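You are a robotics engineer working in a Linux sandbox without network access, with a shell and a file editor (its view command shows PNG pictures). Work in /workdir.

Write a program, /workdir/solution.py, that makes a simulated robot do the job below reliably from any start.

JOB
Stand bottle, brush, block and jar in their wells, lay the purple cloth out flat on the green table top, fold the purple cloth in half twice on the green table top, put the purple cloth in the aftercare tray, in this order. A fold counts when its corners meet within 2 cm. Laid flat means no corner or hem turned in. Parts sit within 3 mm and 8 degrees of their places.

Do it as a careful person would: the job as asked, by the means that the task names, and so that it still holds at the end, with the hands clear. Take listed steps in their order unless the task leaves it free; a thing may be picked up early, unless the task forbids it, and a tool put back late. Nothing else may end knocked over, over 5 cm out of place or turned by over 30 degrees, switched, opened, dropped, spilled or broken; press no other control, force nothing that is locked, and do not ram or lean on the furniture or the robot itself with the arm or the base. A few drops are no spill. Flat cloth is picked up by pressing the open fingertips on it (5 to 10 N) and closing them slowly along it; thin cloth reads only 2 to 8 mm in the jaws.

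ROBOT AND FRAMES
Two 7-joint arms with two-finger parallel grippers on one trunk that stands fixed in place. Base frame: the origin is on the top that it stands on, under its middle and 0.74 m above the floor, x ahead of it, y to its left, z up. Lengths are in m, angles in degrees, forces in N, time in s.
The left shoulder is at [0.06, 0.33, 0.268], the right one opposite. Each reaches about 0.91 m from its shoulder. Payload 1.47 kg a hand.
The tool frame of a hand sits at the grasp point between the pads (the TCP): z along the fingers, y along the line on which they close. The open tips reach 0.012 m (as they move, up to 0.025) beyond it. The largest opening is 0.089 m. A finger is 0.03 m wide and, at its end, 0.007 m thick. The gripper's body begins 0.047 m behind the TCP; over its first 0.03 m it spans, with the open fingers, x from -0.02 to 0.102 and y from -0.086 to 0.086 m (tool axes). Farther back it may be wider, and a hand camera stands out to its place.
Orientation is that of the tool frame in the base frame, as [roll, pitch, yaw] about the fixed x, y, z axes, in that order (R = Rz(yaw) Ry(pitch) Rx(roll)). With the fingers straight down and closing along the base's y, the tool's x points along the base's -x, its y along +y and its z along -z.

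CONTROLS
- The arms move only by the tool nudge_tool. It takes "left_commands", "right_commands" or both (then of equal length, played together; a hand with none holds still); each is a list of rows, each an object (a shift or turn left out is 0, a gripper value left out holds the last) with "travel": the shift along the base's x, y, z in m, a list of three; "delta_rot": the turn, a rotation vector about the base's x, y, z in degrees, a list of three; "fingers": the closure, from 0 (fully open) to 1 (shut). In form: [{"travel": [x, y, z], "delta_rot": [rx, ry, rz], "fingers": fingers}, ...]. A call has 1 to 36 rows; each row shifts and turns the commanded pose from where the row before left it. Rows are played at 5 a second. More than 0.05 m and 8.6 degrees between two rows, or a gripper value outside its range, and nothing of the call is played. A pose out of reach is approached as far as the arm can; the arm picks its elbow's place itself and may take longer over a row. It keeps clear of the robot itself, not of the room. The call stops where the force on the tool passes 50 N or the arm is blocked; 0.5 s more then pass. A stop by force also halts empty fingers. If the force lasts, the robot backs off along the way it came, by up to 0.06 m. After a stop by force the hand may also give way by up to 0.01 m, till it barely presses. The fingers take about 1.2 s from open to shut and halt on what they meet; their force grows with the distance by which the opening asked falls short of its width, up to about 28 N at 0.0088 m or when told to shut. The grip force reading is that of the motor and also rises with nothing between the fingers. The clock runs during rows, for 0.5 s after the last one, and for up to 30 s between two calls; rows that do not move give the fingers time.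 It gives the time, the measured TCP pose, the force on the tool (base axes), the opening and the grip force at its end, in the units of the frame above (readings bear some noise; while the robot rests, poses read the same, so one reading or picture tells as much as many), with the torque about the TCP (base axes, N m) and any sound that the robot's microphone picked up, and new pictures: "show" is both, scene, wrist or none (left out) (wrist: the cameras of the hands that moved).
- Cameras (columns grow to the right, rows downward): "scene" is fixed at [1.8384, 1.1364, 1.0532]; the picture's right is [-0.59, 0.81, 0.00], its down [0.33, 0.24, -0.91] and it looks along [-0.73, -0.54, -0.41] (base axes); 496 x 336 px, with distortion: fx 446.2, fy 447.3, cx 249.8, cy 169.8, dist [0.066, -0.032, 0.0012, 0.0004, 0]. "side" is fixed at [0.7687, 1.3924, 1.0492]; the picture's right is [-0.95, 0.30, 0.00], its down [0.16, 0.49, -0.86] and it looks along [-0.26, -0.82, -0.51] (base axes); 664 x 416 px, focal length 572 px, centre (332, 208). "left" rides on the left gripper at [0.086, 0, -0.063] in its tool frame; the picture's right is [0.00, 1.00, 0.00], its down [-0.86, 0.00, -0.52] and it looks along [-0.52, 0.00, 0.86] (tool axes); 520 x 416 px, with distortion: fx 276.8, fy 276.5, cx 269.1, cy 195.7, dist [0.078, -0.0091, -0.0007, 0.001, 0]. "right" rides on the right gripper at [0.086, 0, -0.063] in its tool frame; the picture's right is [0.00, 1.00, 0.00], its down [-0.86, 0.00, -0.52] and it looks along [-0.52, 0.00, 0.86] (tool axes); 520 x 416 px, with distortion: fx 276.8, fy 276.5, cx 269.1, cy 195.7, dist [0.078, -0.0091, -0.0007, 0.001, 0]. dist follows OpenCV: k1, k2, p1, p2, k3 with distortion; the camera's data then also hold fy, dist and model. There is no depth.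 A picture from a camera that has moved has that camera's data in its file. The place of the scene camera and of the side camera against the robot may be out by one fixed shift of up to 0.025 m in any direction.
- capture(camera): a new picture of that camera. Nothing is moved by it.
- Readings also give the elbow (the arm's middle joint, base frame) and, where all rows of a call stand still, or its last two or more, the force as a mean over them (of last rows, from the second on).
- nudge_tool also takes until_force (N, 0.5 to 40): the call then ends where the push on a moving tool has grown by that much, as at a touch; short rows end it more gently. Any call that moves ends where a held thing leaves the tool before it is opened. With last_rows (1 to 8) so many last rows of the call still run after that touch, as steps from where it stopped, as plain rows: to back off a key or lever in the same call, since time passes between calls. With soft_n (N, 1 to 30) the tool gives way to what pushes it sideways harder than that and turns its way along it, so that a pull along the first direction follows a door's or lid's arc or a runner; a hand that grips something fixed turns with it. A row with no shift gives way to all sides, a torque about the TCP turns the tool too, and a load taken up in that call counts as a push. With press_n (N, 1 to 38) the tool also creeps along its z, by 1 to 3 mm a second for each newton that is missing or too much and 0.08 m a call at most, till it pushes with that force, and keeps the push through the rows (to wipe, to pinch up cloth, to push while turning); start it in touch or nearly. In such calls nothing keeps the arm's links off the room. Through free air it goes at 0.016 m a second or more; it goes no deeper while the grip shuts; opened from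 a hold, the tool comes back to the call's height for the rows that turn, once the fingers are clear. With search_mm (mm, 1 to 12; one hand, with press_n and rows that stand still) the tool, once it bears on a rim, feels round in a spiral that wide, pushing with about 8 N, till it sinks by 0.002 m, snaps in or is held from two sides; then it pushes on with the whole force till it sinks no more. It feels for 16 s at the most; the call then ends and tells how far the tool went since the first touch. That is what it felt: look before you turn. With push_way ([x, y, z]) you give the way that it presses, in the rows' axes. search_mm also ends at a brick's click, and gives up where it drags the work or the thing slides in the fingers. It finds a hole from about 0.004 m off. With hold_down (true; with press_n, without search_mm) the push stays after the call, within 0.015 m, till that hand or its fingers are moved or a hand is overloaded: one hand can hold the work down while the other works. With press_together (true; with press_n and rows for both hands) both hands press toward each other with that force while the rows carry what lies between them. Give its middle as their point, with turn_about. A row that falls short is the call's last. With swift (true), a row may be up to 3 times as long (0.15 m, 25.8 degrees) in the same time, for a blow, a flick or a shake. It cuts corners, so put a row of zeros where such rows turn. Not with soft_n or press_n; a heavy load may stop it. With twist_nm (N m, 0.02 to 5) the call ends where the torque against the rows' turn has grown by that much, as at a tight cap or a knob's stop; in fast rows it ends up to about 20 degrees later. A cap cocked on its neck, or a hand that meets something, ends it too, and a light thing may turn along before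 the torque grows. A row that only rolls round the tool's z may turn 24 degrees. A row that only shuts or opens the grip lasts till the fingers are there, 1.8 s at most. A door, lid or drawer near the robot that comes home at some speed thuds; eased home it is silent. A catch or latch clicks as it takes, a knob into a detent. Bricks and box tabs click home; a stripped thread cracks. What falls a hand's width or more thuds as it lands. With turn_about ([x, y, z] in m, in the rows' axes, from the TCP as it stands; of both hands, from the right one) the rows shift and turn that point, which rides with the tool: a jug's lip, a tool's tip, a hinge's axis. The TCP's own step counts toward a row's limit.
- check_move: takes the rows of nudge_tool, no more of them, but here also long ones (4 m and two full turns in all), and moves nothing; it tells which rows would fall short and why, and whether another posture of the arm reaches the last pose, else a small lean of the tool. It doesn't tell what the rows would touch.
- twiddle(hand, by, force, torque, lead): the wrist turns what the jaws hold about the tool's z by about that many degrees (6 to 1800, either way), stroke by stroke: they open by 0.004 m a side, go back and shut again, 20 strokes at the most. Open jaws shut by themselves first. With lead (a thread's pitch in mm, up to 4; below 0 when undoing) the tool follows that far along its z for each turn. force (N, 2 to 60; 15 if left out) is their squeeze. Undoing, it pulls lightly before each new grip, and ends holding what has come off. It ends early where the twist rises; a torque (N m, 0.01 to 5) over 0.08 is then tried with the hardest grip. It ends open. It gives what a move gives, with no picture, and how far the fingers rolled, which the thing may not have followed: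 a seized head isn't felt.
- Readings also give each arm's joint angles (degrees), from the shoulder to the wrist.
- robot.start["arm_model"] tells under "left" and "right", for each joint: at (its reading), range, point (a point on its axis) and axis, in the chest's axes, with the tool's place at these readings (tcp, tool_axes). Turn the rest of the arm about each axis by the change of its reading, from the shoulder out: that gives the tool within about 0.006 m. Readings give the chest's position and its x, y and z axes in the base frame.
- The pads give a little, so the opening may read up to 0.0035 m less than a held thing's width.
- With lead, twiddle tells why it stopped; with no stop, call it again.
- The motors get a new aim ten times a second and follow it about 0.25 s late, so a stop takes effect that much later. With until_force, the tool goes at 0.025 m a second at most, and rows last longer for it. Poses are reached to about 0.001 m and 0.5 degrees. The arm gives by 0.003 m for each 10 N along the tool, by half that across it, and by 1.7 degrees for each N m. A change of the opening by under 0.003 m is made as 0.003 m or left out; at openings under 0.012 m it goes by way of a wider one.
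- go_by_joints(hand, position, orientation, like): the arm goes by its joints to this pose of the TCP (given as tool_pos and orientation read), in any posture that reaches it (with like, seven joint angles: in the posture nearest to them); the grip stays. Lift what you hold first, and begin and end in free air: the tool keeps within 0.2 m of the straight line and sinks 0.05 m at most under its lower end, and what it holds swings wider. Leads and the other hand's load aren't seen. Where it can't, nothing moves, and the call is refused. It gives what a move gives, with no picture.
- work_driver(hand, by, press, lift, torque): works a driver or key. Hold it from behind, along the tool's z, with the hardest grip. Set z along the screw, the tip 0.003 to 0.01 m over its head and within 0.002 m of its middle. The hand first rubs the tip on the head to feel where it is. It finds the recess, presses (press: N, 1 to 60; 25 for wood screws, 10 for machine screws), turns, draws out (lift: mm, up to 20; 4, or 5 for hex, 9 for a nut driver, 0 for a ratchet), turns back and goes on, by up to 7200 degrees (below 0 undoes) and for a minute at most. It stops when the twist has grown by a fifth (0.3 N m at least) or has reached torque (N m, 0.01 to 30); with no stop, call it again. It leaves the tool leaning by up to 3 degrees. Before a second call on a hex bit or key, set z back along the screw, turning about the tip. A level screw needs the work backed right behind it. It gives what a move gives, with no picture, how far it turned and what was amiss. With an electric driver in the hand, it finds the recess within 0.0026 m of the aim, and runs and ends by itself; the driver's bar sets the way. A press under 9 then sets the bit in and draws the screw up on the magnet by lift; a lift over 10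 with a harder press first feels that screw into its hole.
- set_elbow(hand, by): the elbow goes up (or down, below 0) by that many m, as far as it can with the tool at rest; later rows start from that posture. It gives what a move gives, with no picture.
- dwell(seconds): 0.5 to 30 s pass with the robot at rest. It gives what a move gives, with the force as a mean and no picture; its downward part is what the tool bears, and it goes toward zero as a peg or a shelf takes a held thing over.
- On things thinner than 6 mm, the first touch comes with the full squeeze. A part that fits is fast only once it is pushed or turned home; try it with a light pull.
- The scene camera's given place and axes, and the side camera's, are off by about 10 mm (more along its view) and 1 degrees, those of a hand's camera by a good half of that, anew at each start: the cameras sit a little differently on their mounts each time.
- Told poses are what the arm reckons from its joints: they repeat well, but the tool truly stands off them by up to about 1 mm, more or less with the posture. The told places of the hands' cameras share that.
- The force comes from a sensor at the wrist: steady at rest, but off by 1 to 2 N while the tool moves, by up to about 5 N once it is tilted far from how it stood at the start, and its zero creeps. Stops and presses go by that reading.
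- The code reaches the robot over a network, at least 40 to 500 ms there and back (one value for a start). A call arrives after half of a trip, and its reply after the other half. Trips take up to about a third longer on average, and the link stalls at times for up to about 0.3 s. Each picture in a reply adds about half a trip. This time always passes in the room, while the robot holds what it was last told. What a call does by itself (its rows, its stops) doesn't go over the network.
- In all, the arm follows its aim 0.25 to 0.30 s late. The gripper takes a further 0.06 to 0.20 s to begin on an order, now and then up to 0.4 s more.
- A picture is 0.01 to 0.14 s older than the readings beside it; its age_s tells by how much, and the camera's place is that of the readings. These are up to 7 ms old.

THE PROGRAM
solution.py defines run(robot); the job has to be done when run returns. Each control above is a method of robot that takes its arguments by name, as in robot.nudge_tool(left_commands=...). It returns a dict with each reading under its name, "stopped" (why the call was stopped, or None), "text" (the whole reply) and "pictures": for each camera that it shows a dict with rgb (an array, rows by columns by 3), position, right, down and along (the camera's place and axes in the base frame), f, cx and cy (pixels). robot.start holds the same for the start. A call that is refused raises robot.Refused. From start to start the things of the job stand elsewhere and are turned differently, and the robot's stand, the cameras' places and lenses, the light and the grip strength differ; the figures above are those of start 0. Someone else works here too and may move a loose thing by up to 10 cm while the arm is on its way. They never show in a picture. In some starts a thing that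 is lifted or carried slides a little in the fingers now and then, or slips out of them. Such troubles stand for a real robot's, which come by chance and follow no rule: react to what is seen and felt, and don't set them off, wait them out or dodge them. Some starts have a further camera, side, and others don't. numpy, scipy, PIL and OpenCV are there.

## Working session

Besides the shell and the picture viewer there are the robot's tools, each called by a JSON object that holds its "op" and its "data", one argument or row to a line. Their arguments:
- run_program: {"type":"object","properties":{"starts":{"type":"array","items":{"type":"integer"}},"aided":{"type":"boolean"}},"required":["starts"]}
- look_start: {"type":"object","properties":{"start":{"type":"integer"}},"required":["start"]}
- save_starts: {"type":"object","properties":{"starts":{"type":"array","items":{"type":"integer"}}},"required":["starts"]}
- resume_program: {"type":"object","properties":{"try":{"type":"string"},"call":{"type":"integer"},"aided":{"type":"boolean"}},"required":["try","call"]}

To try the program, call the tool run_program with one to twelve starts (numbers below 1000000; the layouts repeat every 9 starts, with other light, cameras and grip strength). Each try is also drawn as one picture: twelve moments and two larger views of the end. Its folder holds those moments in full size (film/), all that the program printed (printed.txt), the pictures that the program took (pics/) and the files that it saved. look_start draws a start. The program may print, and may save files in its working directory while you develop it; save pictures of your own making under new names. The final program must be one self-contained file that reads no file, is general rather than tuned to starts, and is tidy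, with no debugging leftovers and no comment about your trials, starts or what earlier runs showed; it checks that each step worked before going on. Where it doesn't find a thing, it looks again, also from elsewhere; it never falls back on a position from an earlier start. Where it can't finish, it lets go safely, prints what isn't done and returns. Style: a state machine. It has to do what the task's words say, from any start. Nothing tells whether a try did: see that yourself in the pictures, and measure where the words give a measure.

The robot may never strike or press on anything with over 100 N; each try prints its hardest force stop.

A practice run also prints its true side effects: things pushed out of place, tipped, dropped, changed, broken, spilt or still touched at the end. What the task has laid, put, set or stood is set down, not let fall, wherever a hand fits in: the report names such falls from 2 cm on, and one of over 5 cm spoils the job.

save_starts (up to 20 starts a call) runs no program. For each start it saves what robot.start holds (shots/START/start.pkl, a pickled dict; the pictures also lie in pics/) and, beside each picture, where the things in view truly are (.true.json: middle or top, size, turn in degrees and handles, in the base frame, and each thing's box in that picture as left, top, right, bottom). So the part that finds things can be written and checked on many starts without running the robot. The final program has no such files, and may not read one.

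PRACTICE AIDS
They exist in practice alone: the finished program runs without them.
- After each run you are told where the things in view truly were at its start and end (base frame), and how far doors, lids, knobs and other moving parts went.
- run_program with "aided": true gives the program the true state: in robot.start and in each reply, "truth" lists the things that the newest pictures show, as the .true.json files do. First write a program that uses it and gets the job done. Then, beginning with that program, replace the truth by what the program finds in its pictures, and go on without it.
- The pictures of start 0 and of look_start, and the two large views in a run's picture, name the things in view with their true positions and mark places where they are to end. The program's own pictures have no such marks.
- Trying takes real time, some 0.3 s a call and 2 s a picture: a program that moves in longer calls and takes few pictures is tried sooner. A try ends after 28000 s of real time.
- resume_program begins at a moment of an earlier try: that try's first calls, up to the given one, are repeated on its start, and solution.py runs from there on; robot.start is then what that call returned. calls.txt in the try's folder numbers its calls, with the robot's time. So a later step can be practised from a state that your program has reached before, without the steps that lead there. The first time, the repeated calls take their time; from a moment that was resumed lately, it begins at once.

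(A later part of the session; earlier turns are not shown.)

View /workdir/tmp/a.png

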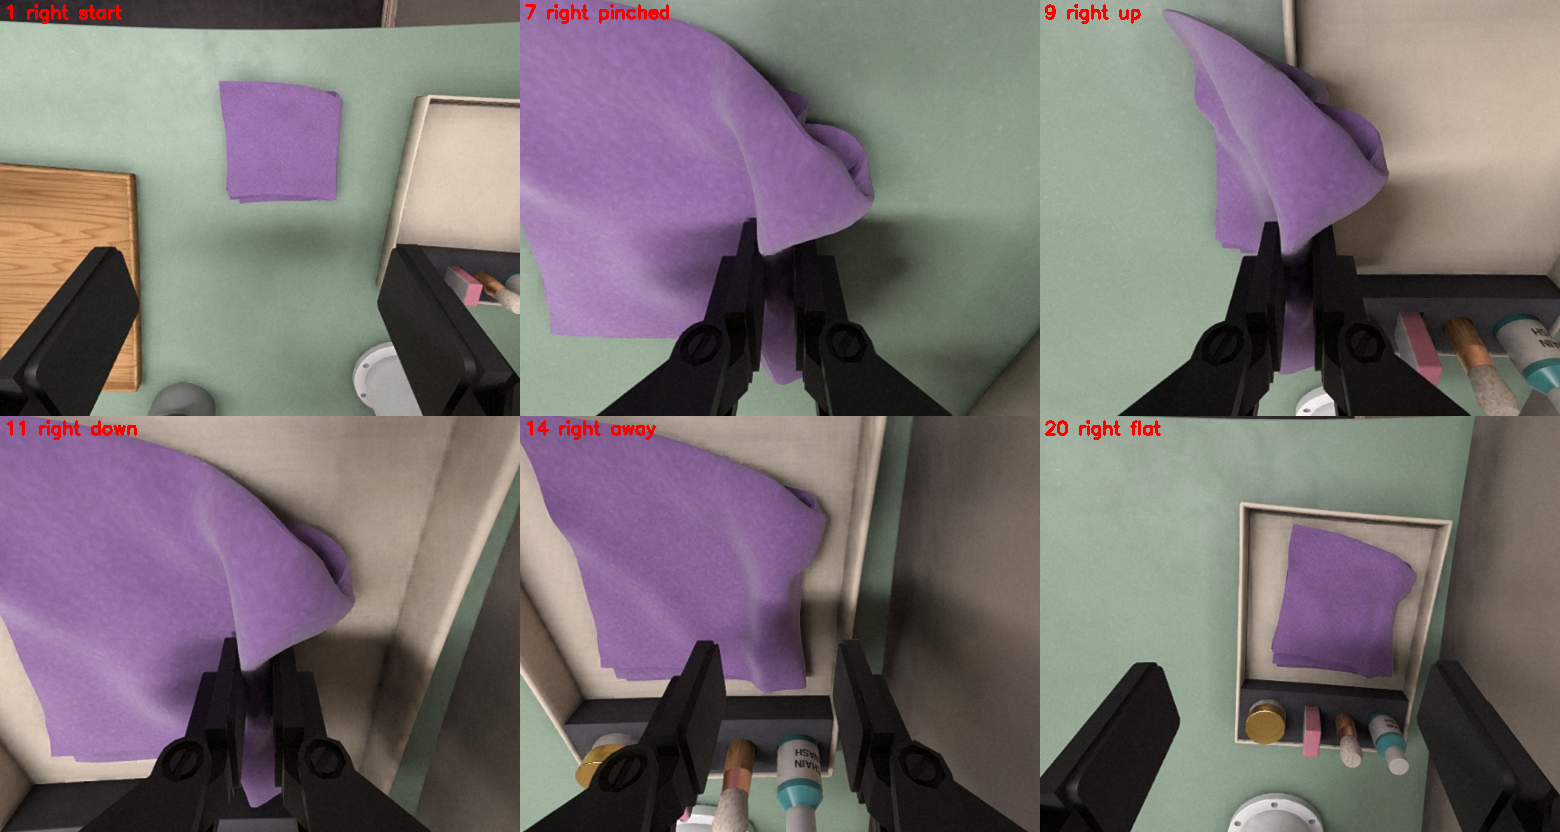

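```bash
cd /workdir && ls && ls src dev runs && wc -l src/*.py dev/*.py && cat src/a_head.py src/b_arm.py
```

```text
dev
pics
runs
shots
solution.py
src
start0
summ.py
tmp
dev:
base0.py
build.py
cam0.py
clothlib.py
kin0.py
last.sh
log.py
mont.py
off.py
sheet.py
t_c1.py
t_c2.py
t_c3.py
t_c4.py
t_c5.py
t_c6.py
t_c7.py
t_f1.py
t_f2.py
t_f3.py
t_p1.py
t_parts.py
truth.py

runs:
002_start0
003_start1
004_start2
005_start0
006_start0
007_start0
008_start0
009_start0
010_start0
011_start0
012_start0
013_start0
014_start0
015_start0
016_start0
017_start0
018_start0
019_start0
020_start0
021_start0
022_start0
023_start0
024_start0

src:
a_head.py
b_arm.py
c_rig.py
d_view.py
e_things.py
f_plan.py
  121 src/a_head.py
  144 src/b_arm.py
  200 src/c_rig.py
   45 src/d_view.py
   36 src/e_things.py
   98 src/f_plan.py
   30 dev/base0.py
    4 dev/build.py
   25 dev/cam0.py
   67 dev/clothlib.py
   32 dev/kin0.py
   27 dev/log.py
   13 dev/mont.py
    7 dev/off.py
   13 dev/sheet.py
   20 dev/t_c1.py
   33 dev/t_c2.py
    7 dev/t_c3.py
   26 dev/t_c4.py
   18 dev/t_c5.py
   19 dev/t_c6.py
   35 dev/t_c7.py
   22 dev/t_f1.py
   23 dev/t_f2.py
   21 dev/t_f3.py
   20 dev/t_p1.py
   33 dev/t_parts.py
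    8 dev/truth.py
 1147 total
"""Stand four parts in their wells, lay the cloth flat, fold it twice and put it in the tray.

The job is a state machine (class Job).  Every state looks with the hand cameras,
acts, and names the next state; a step is left only after a picture has confirmed it.
Lengths are in metres, angles in degrees, positions in the robot's base frame.
"""
import itertools
from dataclasses import dataclass, field, replace

import cv2
import numpy as np
from scipy import ndimage, optimize
from scipy.spatial.transform import Rotation

UP = np.array([0.0, 0.0, 1.0])
HANDS = ("left", "right")

# The fixed room.
TABLE_X = (-0.17, 0.54)
TABLE_Y = (-0.52, 0.375)
BACK_WALL_X = -0.185
SIDE_WALL_Y = -0.53
MAST_RADIUS = 0.07
COLUMN_RADIUS = 0.048

# The gripper.
MAX_OPENING = 0.0888


class Trouble(Exception):
    """A step did not go as planned; the state machine decides what follows."""


# ---------------------------------------------------------------- geometry

def turn(axis, degrees):
    return Rotation.from_rotvec(np.asarray(axis, float) * degrees, degrees=True).as_matrix()


def heading(degrees):
    return np.array([np.cos(np.radians(degrees)), np.sin(np.radians(degrees)), 0.0])


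def bearing(vector):
    return float(np.degrees(np.arctan2(vector[1], vector[0])))


def wrap(degrees, period=360.0):
    return (degrees + period / 2) % period - period / 2


def unit(vector):
    return vector / np.maximum(np.linalg.norm(vector, axis=-1, keepdims=True), 1e-12)


def at_height(point, z):
    return np.array([point[0], point[1], z], float)


def hand_axes(yaw, tilt=0.0):
    """Fingers down.  The camera faces along `yaw`; `tilt` leans the wrist the same way."""
    return turn(UP, yaw) @ turn((0, 1, 0), tilt) @ np.diag([-1.0, 1.0, -1.0])


@dataclass(frozen=True, eq=False)
class Pose:
    p: np.ndarray
    R: np.ndarray

    def shifted(self, by):
        return Pose(self.p + by, self.R)

    def raised(self, dz):
        return self.shifted(dz * UP)

    def apply(self, points):
        return np.asarray(points) @ self.R.T + self.p

    def local(self, points):
        return (np.asarray(points) - self.p) @ self.R

    def __matmul__(self, other):
        return Pose(self.apply(other.p), self.R @ other.R)

    def inverse(self):
        return Pose(-self.p @ self.R, self.R.T)

    def turn_to(self, other):
        return Rotation.from_matrix(other.R @ self.R.T).as_rotvec(degrees=True)

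    def toward(self, other, share):
        return Pose(self.p + share * (other.p - self.p), turn(self.turn_to(other), share) @ self.R)


def sample_path(poses, step=0.02, step_turn=6.0):
    """The poses after the first on a polyline, at most a step apart."""
    samples = []
    for a, b in zip(poses, poses[1:]):
        size = max(np.linalg.norm(b.p - a.p) / step, np.linalg.norm(a.turn_to(b)) / step_turn)
        count = max(1, int(np.ceil(size)))
        samples += [a.toward(b, (k + 1) / count) for k in range(count)]
    return samples


@dataclass(frozen=True, eq=False)
class Box:
    """An obstacle: a box with rounded upright edges, standing on the origin of its pose."""
    pose: Pose
    size: tuple
    rounding: float = 0.0

    def distance(self, points):
        half = np.array(self.size) / 2
        over = np.abs(self.pose.local(points) - half[2] * UP) - half
        flat = over[..., :2] + self.rounding
        side = (np.linalg.norm(np.maximum(flat, 0), axis=-1) + np.minimum(flat.max(-1), 0)
                - self.rounding)
        both = np.stack([side, over[..., 2]], -1)
        return np.linalg.norm(np.maximum(both, 0), axis=-1) + np.minimum(both.max(-1), 0)


# ---------------------------------------------------------------- the arms' shape and joints

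def tip_reach(opening):
    """How far the fingertips stand beyond the TCP; the linkage swings on an arc."""
    return np.sqrt(0.0547 ** 2 - (opening / 2 - 0.0095) ** 2) - 0.030


def block_points(xs, ys, zs):
    return np.array(list(itertools.product(xs, ys, zs)), float)


def finger_points(opening):
    """Points on the fingers, in the tool frame."""
    half, tip = opening / 2, tip_reach(opening)
    across = np.linspace(-0.015, 0.015, 5)
    one = np.vstack([
        block_points(across, (half, half + 0.007), (tip,)),
        block_points(across, (half, half + 0.014), tip - np.array([0.01, 0.02, 0.03, 0.04]))])
    return np.vstack([one, one * (1, -1, 1)])


def housing_points(opening):
    """Points on the knuckles, the gripper's body and its camera, in the tool frame."""
    half, tip = opening / 2, tip_reach(opening)
    knuckle = np.linspace((0, half + 0.018, tip - 0.045), (0, 0.056 + 0.7 * half, tip - 0.075), 4)
    knuckles = [(knuckle + (x, 0, 0)) * (1, side, 1) for x in (-0.01, 0.01) for side in (-1, 1)]
    return np.vstack(knuckles + [
        block_points((-0.027, 0, 0.027), np.linspace(-0.052, 0.052, 6), (-0.047,)),
        block_points((-0.035, 0.035), (-0.05, 0, 0.05), (-0.09, -0.14)),
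        block_points((-0.058,), (-0.018, 0, 0.018), (-0.08, -0.125)),
        block_points((0.075, 0.093), (-0.02, 0, 0.02), (-0.055,)),
        block_points((0.11,), (-0.02, 0, 0.02), (-0.08,))])


def hand_clearance(poses, opening, obstacles):
    """The least gap between the hand at these poses and the obstacles, table and side wall."""
    fingers = np.vstack([pose.apply(finger_points(opening)) for pose in poses])
    housing = np.vstack([pose.apply(housing_points(opening)) for pose in poses])
    points = np.vstack([fingers, housing])
    gaps = [housing[:, 2].min(), points[:, 1].min() - SIDE_WALL_Y]
    return min(gaps + [box.distance(points).min() for box in obstacles])


class Arm:
    """Forward and inverse kinematics and clearances; all methods take batches of postures."""

    RADII = np.array([0.07, 0.07, 0.07, 0.08, 0.055, 0.05, 0.05, 0.055, 0.045, 0.045,
                      0.055, 0.045, 0.03, 0.02, 0.02, 0.025])
    HAND_BALLS = np.array([[0, 0, -0.11], [0, 0, -0.05], [0.09, 0, -0.075],
                           [0, 0.055, -0.055], [0, -0.055, -0.055], [0, 0, 0]])
    FOREARM = 5

    def __init__(self, model, chest):
        self.rest = np.array(model["at"], float)
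        self.range = np.array(model["range"], float)
        self.points = chest.apply(model["point"])
        self.axes = unit(np.array(model["axis"], float) @ chest.R.T)
        tool = Rotation.from_matrix(np.array(model["tool_axes"], float).T).as_matrix()
        self.tool = chest @ Pose(np.array(model["tcp"], float), tool)
        self.cross = np.array([np.cross(np.eye(3), axis) for axis in self.axes])
        self.shoulder = self.points[0]

    def forward(self, q):
        """TCP positions, tool axes, and each joint's point and axis."""
        angles = np.radians(q - self.rest)[..., None, None]
        R, t = np.tile(np.eye(3), (len(q), 1, 1)), np.zeros((len(q), 3))
        points, axes = [], []
        for i, K in enumerate(self.cross):
            points.append(R @ self.points[i] + t)
            axes.append(R @ self.axes[i])
            R = R @ (np.eye(3) + np.sin(angles[:, i]) * K + (1 - np.cos(angles[:, i])) * (K @ K))
            t = points[-1] - R @ self.points[i]
        return R @ self.tool.p + t, R @ self.tool.R, np.stack(points, 1), np.stack(axes, 1)

    def step(self, q, goal):
        """The least joint motion toward the goal, and how far off the goal was."""
        p, R, points, axes = self.forward(q)
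        twist = Rotation.from_matrix(goal.R @ R.transpose(0, 2, 1)).as_rotvec()
        error = np.concatenate([goal.p - p, twist], 1)
        J = np.concatenate([np.cross(axes, p[:, None] - points), axes], 2)
        gram = J.transpose(0, 2, 1) @ J + 1e-5 * np.eye(6)
        dq = np.degrees(J @ np.linalg.solve(gram, error[..., None]))[..., 0]
        dq *= np.minimum(1, 25 / np.maximum(np.abs(dq).max(1, keepdims=True), 1e-9))
        return q + dq, np.linalg.norm(error, axis=1)

    def follow(self, q, poses):
        """The postures that the controller passes along the poses, and which paths hold."""
        path, held = [q], np.ones(len(q), bool)
        for pose in poses:
            for _ in range(3):
                q, error = self.step(q, pose)
            held &= (error < 0.002) & (np.abs(q - path[-1]).max(1) < 25)
            path.append(q)
        return np.stack(path, 1), held

    def postures(self, goal, count=120):
        """A spread of postures that reach the goal, with the wrist bent either way."""
        low, high = np.array([[-120, -70, -120, 60, -170, -90, -170],
                              [120, 70, 120, 175, 170, 120, 170]])
        q = np.random.default_rng(0).uniform(low, high, (count, 7))
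        for _ in range(40):
            q, error = self.step(q, goal)
        q = wrap(q[error < 1e-4] - self.range.mean(1)) + self.range.mean(1)
        return q[(self.slack(q) > 0) & (np.abs(q[:, 5]) > 10)]

    def slack(self, q):
        return np.minimum(q - self.range[:, 0], self.range[:, 1] - q).min(-1)

    def balls(self, q):
        """Centres of the balls (radii in RADII) that cover the arm from shoulder to fingertips."""
        p, R, points, axes = self.forward(q)
        shoulder, upper, elbow, wrist, flange = (points[:, i] for i in (0, 2, 3, 4, 6))
        reach = np.sum((wrist - elbow) * axes[:, 4], 1, keepdims=True) * axes[:, 4]
        arm = [shoulder, (shoulder + upper) / 2, (upper + elbow) / 2, elbow, wrist - 0.8 * reach,
               wrist - 0.5 * reach, wrist - 0.25 * reach, wrist, flange + 0.07 * -R[:, :, 2], flange]
        hand = p[:, None] + self.HAND_BALLS @ R.transpose(0, 2, 1)
        return np.concatenate([np.stack(arm, 1), hand], 1)

    def margin(self, q, other=None):
        """The least gap to walls, mast, own column and the other arm's balls, or to a joint's end.

        Five degrees of joint travel count as a centimetre.  The hand's own gap to the side
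        wall and to things on the table is left to hand_clearance.
        """
        flat = q.reshape(-1, 7)
        c, r = self.balls(flat), self.RADII
        links = slice(0, len(r) - len(self.HAND_BALLS))
        far = slice(self.FOREARM + 1, None)
        own = c[:, far] - self.shoulder
        gaps = [c[..., 0] - r - BACK_WALL_X,
                c[:, links, 1] - r[links] - SIDE_WALL_Y,
                c[:, links, 2] - r[links] - 0.08,
                np.linalg.norm(c[..., :2], axis=-1) - r - MAST_RADIUS + 0.03,
                np.linalg.norm(own, axis=-1) - r[far] - r[0],
                np.linalg.norm(np.where(UP, np.maximum(own, 0), own), axis=-1) - r[far] - COLUMN_RADIUS,
                0.002 * self.slack(flat)[:, None],
                0.002 * (flat[:, 3:4] - 25)]
        if other is not None:
            other = np.broadcast_to(other, q.shape[:-1] + other.shape[-2:]).reshape(len(flat), -1, 3)
            apart = np.linalg.norm(c[:, :, None] - other[:, None], axis=-1)
            gaps.append((apart - r[:, None] - r).min(2))
        return np.concatenate(gaps, 1).min(1).reshape(q.shape[:-1])
```

```bash
cd /workdir && cat src/c_rig.py src/d_view.py src/e_things.py src/f_plan.py
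```

```text
# ---------------------------------------------------------------- driving the robot

class Rig:
    """The robot with its commanded poses, and moves that are checked before they are made."""

    SAFE_MARGIN = 0.02
    HIGH = 0.17

    def __init__(self, robot):
        self.robot = robot
        self.reading = robot.start
        chest = Pose(np.array(robot.start["chest position"], float),
                     np.array(robot.start["chest axes"], float).T)
        self.arms = {h: Arm(robot.start["arm_model"][h], chest) for h in HANDS}
        self.aim = {h: self.pose(h) for h in HANDS}
        self.pressed = dict.fromkeys(HANDS, False)
        self.mount = {h: np.zeros(6) for h in HANDS}

    def pose(self, hand):
        axes = Rotation.from_euler("xyz", self.reading[hand + "_orientation"], degrees=True)
        return Pose(np.array(self.reading[hand + "_tool_pos"], float), axes.as_matrix())

    def joints(self, hand):
        return np.array([self.reading[hand + "_joint angles"]], float)

    def opening(self, hand):
        return float(self.reading[hand + "_grip_width"])

    def force(self, hand):
        return np.array(self.reading[hand + "_force"], float)

    def other_balls(self, hand):
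        other = HANDS[1 - HANDS.index(hand)]
        return self.arms[other].balls(self.joints(other))[0]

    def look(self, hand):
        picture = self.robot.capture(camera=hand)["pictures"][hand]
        return View(picture, self.mount[hand], self.pose(hand), self.opening(hand))

    def play(self, rows, **options):
        """Play rows, given for each hand; return why the robot stopped early, if it did."""
        length = max(map(len, rows.values()))
        for first in range(0, length, 36):
            chunk = {h: (r + [{}] * length)[first:min(first + 36, length)] for h, r in rows.items()}
            self.reading = self.robot.nudge_tool(
                **{h + "_commands": r for h, r in chunk.items()}, **options)
            for hand, played in chunk.items():
                aim = self.aim[hand]
                for row in played:
                    aim = Pose(aim.p + row.get("travel", 0), turn(row.get("delta_rot", 0 * UP), 1) @ aim.R)
                now = self.pose(hand)
                astray = np.linalg.norm(aim.p - now.p) > 0.008 or np.linalg.norm(aim.turn_to(now)) > 3
                pressing = bool(self.reading["stopped"]) or "press_n" in options
                self.aim[hand] = now if pressing or astray or self.pressed[hand] else aim
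                self.pressed[hand] = pressing
            if self.reading["stopped"]:
                return self.reading["stopped"]
        return None

    def rows(self, paths, speed):
        """Rows that take the hands through their waypoints in step, easing in and out."""
        paths = {h: [self.aim[h]] + list(path) for h, path in paths.items()}
        legs = len(next(iter(paths.values()))) - 1
        rows = {h: [] for h in paths}
        for leg in range(legs):
            shifts = {h: path[leg + 1].p - path[leg].p for h, path in paths.items()}
            turns = {h: path[leg].turn_to(path[leg + 1]) for h, path in paths.items()}
            size = max(max(np.linalg.norm(shifts[h]) / (speed / 5), np.linalg.norm(turns[h]) / 8)
                       for h in paths)
            shares = [1.0] * max(1, int(np.ceil(size)))
            if size > 1 and leg == 0:
                shares = [0.4] + shares
            if size > 1 and leg == legs - 1:
                shares = shares + [0.4]
            for share in np.array(shares) / sum(shares):
                for h in paths:
                    rows[h].append({"travel": (shifts[h] * share).tolist(),
                                    "delta_rot": (turns[h] * share).tolist()})
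        return rows

    def move(self, paths, speed=0.2, openings=None, rest=0, **options):
        """Move along waypoints; a stop that was not asked for is Trouble."""
        rows = self.rows(paths, speed)
        for hand, opening in (openings or {}).items():
            rows[hand][0]["fingers"] = closure(opening)
        stop = self.play({h: r + [{}] * rest for h, r in rows.items()}, **options)
        if stop and "until_force" not in options:
            raise Trouble(stop)
        return stop

    def grip(self, openings, steps=1, rest=2, **options):
        """Bring the fingers to these openings, in even steps."""
        rows = {h: [{"fingers": closure(w)} for w in np.linspace(self.opening(h), goal, steps + 1)[1:]]
                + [{}] * rest for h, goal in openings.items()}
        return self.play(rows, **options)

    def margin_along(self, hand, q, poses):
        """For each starting posture, the arm's least margin along the poses."""
        arm = self.arms[hand]
        path, held = arm.follow(q, sample_path(poses))
        return np.where(held, arm.margin(path, self.other_balls(hand)).min(1), -1.0)

    def best_posture(self, hand, poses):
        """The posture at the first pose from which the others are best followed, and its margin."""
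        arm, now = self.arms[hand], self.joints(hand)
        continued, held = arm.follow(now, sample_path([self.aim[hand], poses[0]]))
        q = np.vstack([continued[held, -1], arm.postures(poses[0])])
        if not len(q):
            return None, -1.0
        margins = self.margin_along(hand, q, poses)
        merit = np.minimum(margins, 1.5 * self.SAFE_MARGIN) - 2e-5 * np.linalg.norm(q - now, axis=1)
        return q[merit.argmax()], float(margins[merit.argmax()])

    def best_pair(self, paths):
        """Postures at the paths' starts that let both arms follow them in step, and their margin."""
        counts = np.max([[len(sample_path([a, b])) for a, b in zip(p, p[1:])] for p in paths.values()], 0)
        choices = {}
        for hand, poses in paths.items():
            arm, now = self.arms[hand], self.joints(hand)
            continued, held = arm.follow(now, sample_path([self.aim[hand], poses[0]]))
            q = np.vstack([continued[held, -1], arm.postures(poses[0])])
            if not len(q):
                return None, -1.0
            steps = [a.toward(b, (k + 1) / n) for a, b, n in zip(poses, poses[1:], counts) for k in range(n)]
            path, held = arm.follow(q, steps)
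            margins = np.where(held, arm.margin(path).min(1), -1.0)
            effort = 2e-5 * np.linalg.norm(q - now, axis=1)
            order = np.argsort(effort - np.minimum(margins, 1.5 * self.SAFE_MARGIN))[:12]
            choices[hand] = [(q[i], margins[i], effort[i], arm.balls(path[i])) for i in order]
        rated = []
        for left, right in itertools.product(choices["left"], choices["right"]):
            apart = np.linalg.norm(left[3][:, :, None] - right[3][:, None], axis=-1)
            margin = min(left[1], right[1], (apart - Arm.RADII[:, None] - Arm.RADII).min())
            merit = min(margin, 1.5 * self.SAFE_MARGIN) - left[2] - right[2]
            rated.append((merit, {"left": left[0], "right": right[0]}, margin))
        return max(rated, key=lambda entry: entry[0])[1:]

    def travel(self, hand, goal, then=(), opening=None, obstacles=(), posture=None):
        """Take an empty hand through free air to a pose from which `then` can be followed."""
        start = self.aim[hand]
        width = max(self.opening(hand), opening or 0)
        high = [start.raised(max(0, self.HIGH - start.p[2])), goal.raised(max(0, self.HIGH - goal.p[2]))]
        openings = None if opening is None else {hand: opening}
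        if posture is None:
            posture, margin = self.best_posture(hand, [high[1], goal, *then])
        else:
            margin = self.margin_along(hand, posture[None], [high[1], goal, *then])[0]
        if margin < 0:
            raise Trouble(f"the {hand} arm has no clear posture there")
        here = self.arms[hand].margin(self.joints(hand), self.other_balls(hand))[0]
        needed = min(self.SAFE_MARGIN, margin - 0.003, here - 0.003)
        room = min(0.015, hand_clearance([start, goal], width, obstacles) - 0.002)
        for route in ([goal], high + [goal]):
            if (hand_clearance(sample_path([start, *route]), width, obstacles) > room
                    and self.margin_along(hand, self.joints(hand), [start, *route, *then])[0] > needed):
                return self.move({hand: route}, openings=openings, rest=1)
        if start.p[2] < self.HIGH - 0.005:
            self.move({hand: high[:1]})
        self.swing(hand, high[1], posture)
        return self.move({hand: [goal]}, openings=openings, rest=1)

    def swing(self, hand, goal, posture):
        """Change posture by the joints, through an open posture where the direct way is tight."""
        arm, now = self.arms[hand], self.joints(hand)[0]

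        def room(*postures):
            q = np.vstack([np.linspace(a, b, 16) for a, b in zip(postures, postures[1:])])
            p, R = arm.forward(q[2:-2])[:2]
            gap = hand_clearance(list(map(Pose, p, R)), self.opening(hand), [])
            return min(arm.margin(q[2:-2], self.other_balls(hand)).min(), gap, p[:, 2].min() - 0.12, 0.015)

        routes = [[posture]]
        if room(now, posture) < 0.015:
            stand = np.array([0.36, 0.75 * arm.shoulder[1], 0.25])
            routes += [[q, posture] for yaw in (0, 90, 180, 270)
                       for q in arm.postures(Pose(stand, hand_axes(yaw)), 30)]
        routes.sort(key=lambda r: 1e-6 * np.abs(np.diff([now, *r], axis=0)).sum() - room(now, *r))
        for route in routes[:6]:
            try:
                for q in route:
                    p, R = arm.forward(q[None])[:2]
                    self.by_joints(hand, goal if q is posture else Pose(p[0], R[0]), q)
                return
            except self.robot.Refused:
                continue
        raise Trouble(f"the {hand} arm cannot change its posture")

    def by_joints(self, hand, goal, posture):
        angles = Rotation.from_matrix(goal.R).as_euler("xyz", degrees=True)
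        self.reading = self.robot.go_by_joints(
            hand=hand, position=goal.p.tolist(), orientation=angles.tolist(), like=posture.tolist())
        self.aim[hand] = self.pose(hand)
        if self.reading["stopped"]:
            raise Trouble(self.reading["stopped"])


def closure(opening):
    return float(np.clip(1 - opening / MAX_OPENING, 0, 1))


# ---------------------------------------------------------------- pictures

class View:
    """A hand camera's picture.  `mount` corrects the camera's told place; it is shared and refined."""

    def __init__(self, picture, mount, tool, opening):
        self.rgb = np.asarray(picture["rgb"])
        axes = np.array([picture["right"], picture["down"], picture["along"]], float).T
        self.told = Pose(np.array(picture["position"], float), Rotation.from_matrix(axes).as_matrix())
        self.mount, self.tool, self.opening = mount, tool, opening
        self.focal = np.array([picture["f"], picture.get("fy", picture["f"])], float)
        self.centre = np.array([picture["cx"], picture["cy"]], float)
        self.lens = np.array(picture.get("dist", [0.0] * 5), float)

    @property
    def pose(self):
        return self.told @ Pose(self.mount[:3], turn(self.mount[3:], 1))

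    def project(self, points):
        local = self.pose.local(points)
        depth = np.maximum(local[..., 2], 1e-3)
        x, y = np.clip(local[..., 0] / depth, -2, 2), np.clip(local[..., 1] / depth, -2, 2)
        k1, k2, p1, p2, k3 = self.lens
        r2 = x * x + y * y
        near = np.minimum(r2, 2.0)
        gain = 1 + near * (k1 + near * (k2 + near * k3))
        bent = np.stack([x * gain + 2 * p1 * x * y + p2 * (r2 + 2 * x * x),
                         y * gain + p1 * (r2 + 2 * y * y) + 2 * p2 * x * y], -1)
        return bent * self.focal + self.centre

    def on_plane(self, pixels, z):
        """Where the rays through these pixels meet the level plane at height z."""
        matrix = np.array([[self.focal[0], 0, self.centre[0]], [0, self.focal[1], self.centre[1]], UP])
        flat = cv2.undistortPoints(np.asarray(pixels, float).reshape(-1, 1, 2), matrix, self.lens)[:, 0]
        rays = np.c_[flat, np.ones(len(flat))] @ self.pose.R.T
        return self.pose.p + rays * ((z - self.pose.p[2]) / np.minimum(rays[:, 2], -1e-3))[:, None]


def camera_over(point, height, yaw, tilt=31.0):
    """The hand pose that puts the camera `height` above the table, looking at the point."""
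    R = hand_axes(yaw, tilt)
    along = R @ unit(np.array([-0.52, 0, 0.86]))
    return Pose(at_height(point, 0) + along * height / along[2] - R @ (0.086, 0, -0.063), R)


# ---------------------------------------------------------------- the things of the job

@dataclass(frozen=True, eq=False)
class Part:
    """A part; its frame has the origin in the middle of its foot and z along its axis."""
    name: str
    size: tuple
    round: bool
    well_y: float
    grip_from: float

    @property
    def corners(self):
        x, y, z = self.size
        return block_points((-x / 2, 0, x / 2), (-y / 2, 0, y / 2), np.linspace(0, z, 4))

    def box(self, pose):
        return Box(pose, self.size, self.size[0] / 2 if self.round else 0.0)

    def seat(self, tray):
        return tray @ Pose(np.array([WELLS_X, self.well_y, TRAY_FLOOR]), np.eye(3))


PARTS = (
    Part("bottle", (0.03, 0.03, 0.079), True, -0.0675, 0.031),
    Part("brush", (0.022, 0.022, 0.076), True, -0.025, 0.036),
    Part("block", (0.03, 0.016, 0.06), False, 0.0123, 0.031),
    Part("jar", (0.041, 0.041, 0.042), True, 0.0615, 0.0275),
)

# The aftercare tray; its x axis points from the wells to the cloth's compartment.
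TRAY_SIZE = (0.256, 0.192, 0.028)
TRAY_FLOOR = 0.004
WELLS_X = -0.0915


# ---------------------------------------------------------------- planning a part's transfer

@dataclass(frozen=True, eq=False)
class Transfer:
    """How the right hand takes a part from `pick` to `place`."""
    pick: Pose
    place: Pose
    width: float
    way: list = field(default_factory=list)
    posture: np.ndarray = None

    @property
    def hover(self):
        return self.pick.raised(0.065)


def grasp_on(part, yaw, tilt):
    """The hand's pose on an upright part, in the part's frame, and the part's width there."""
    R = hand_axes(yaw, tilt)
    width = part.size[1] if abs(R[1, 1]) > 0.5 else part.size[0]
    fingertip = finger_points(width)[:5].mean(0) * UP
    lowest = (finger_points(width) @ R.T)[:, 2].min()
    pad = R @ (fingertip - 0.008 * UP)
    return Pose(np.array([-pad[0], -pad[1], part.grip_from - lowest]), R), width


def carrying_way(start, end, grasp, part, width, obstacles):
    """Waypoints from above one place to above another: low where there is room, else over the top."""
    def raised_to(pose, foot_z):
        return pose.raised(foot_z - (pose @ grasp.inverse()).apply(part.corners)[:, 2].min())

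    def room(way):
        poses = sample_path(way)
        load = np.vstack([(pose @ grasp.inverse()).apply(part.corners) for pose in poses])
        return min([hand_clearance(poses, width, obstacles)] + [b.distance(load).min() for b in obstacles])

    first, last = raised_to(start, 0.04), raised_to(end, 0.04)
    enough = min(0.01, room([first, first]) - 0.001, room([last, last]) - 0.001)
    middle = first.toward(last, 0.5)
    ways = [[first, last]] + [[first, middle.shifted(reach * heading(angle)), last]
                              for reach in (0.05, 0.1) for angle in range(0, 360, 45)]
    over = [raised_to(start, 0.095), raised_to(end, 0.095)]
    return next((way for way in ways if room(way) > enough), [first, *over, last])


def plan_transfer(rig, part, pose, goal, obstacles):
    """Choose a grasp and an arm posture that suit both where the part stands and its well."""
    options = []
    yaws = range(0, 360, 15 if part.round else 90)
    for yaw, tilt in itertools.product(yaws, (0, -15, 15, -30, 30, 42)):
        grasp, width = grasp_on(part, yaw, tilt)
        place = goal @ grasp
        place_gap = hand_clearance([place, place.raised(0.03)], width + 0.008, obstacles)
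        if place_gap < 0.002:
            continue
        for spin in (0, -20, 20, -45, 45, -70, 70, -90, 90) if part.round else (0,):
            facing = Pose(pose.p, turn(UP, spin) @ goal.R) if part.round else pose
            if not part.round and facing.R[:, 0] @ goal.R[:, 0] < 0:
                facing = Pose(pose.p, turn(UP, 180) @ pose.R)
            pick = facing @ grasp
            pick_gap = hand_clearance([pick, pick.raised(0.03)], width + 0.016, obstacles)
            if pick_gap > 0.002:
                cost = (abs(tilt + 3) / 30 + abs(spin) / 120 + 60 * max(0, 0.014 - pick_gap)
                        + 150 * max(0, 0.012 - place_gap) + abs(wrap(yaw - 240)) / 400)
                options.append((cost, grasp, Transfer(pick, place, width)))
    return choose_transfer(rig, part, options, obstacles)


def choose_transfer(rig, part, options, obstacles):
    """The cheapest option that the arm can carry out with a margin."""
    arm, known, best = rig.arms["right"], {}, (np.inf, None)

    def margin_at(pose):
        key = (*pose.p.round(3), *pose.R.round(1).ravel())
        if key not in known:
            known[key] = np.max(arm.margin(arm.postures(pose, 60)), initial=-1.0)
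        return known[key]

    for cost, grasp, option in sorted(options, key=lambda entry: entry[0]):
        if cost > best[0] - 0.3:
            break
        if any(cost + tightness(margin_at(pose)) > best[0] - 0.3 for pose in (option.place, option.pick)):
            continue
        way = carrying_way(option.pick, option.place, grasp, part, option.width, obstacles)
        above = option.hover.raised(max(0, rig.HIGH - option.hover.p[2]))
        posture, margin = rig.best_posture(
            "right", [above, option.pick, *way, option.place, option.place.raised(0.1)])
        if cost + tightness(margin) < best[0]:
            best = cost + tightness(margin), replace(option, way=way, posture=posture)
    if best[1] is None:
        raise Trouble(f"no clear way to move the {part.name}")
    return best[1]


def tightness(margin):
    return np.inf if margin < 0.002 else 100 * max(0.0, 0.025 - margin)
```

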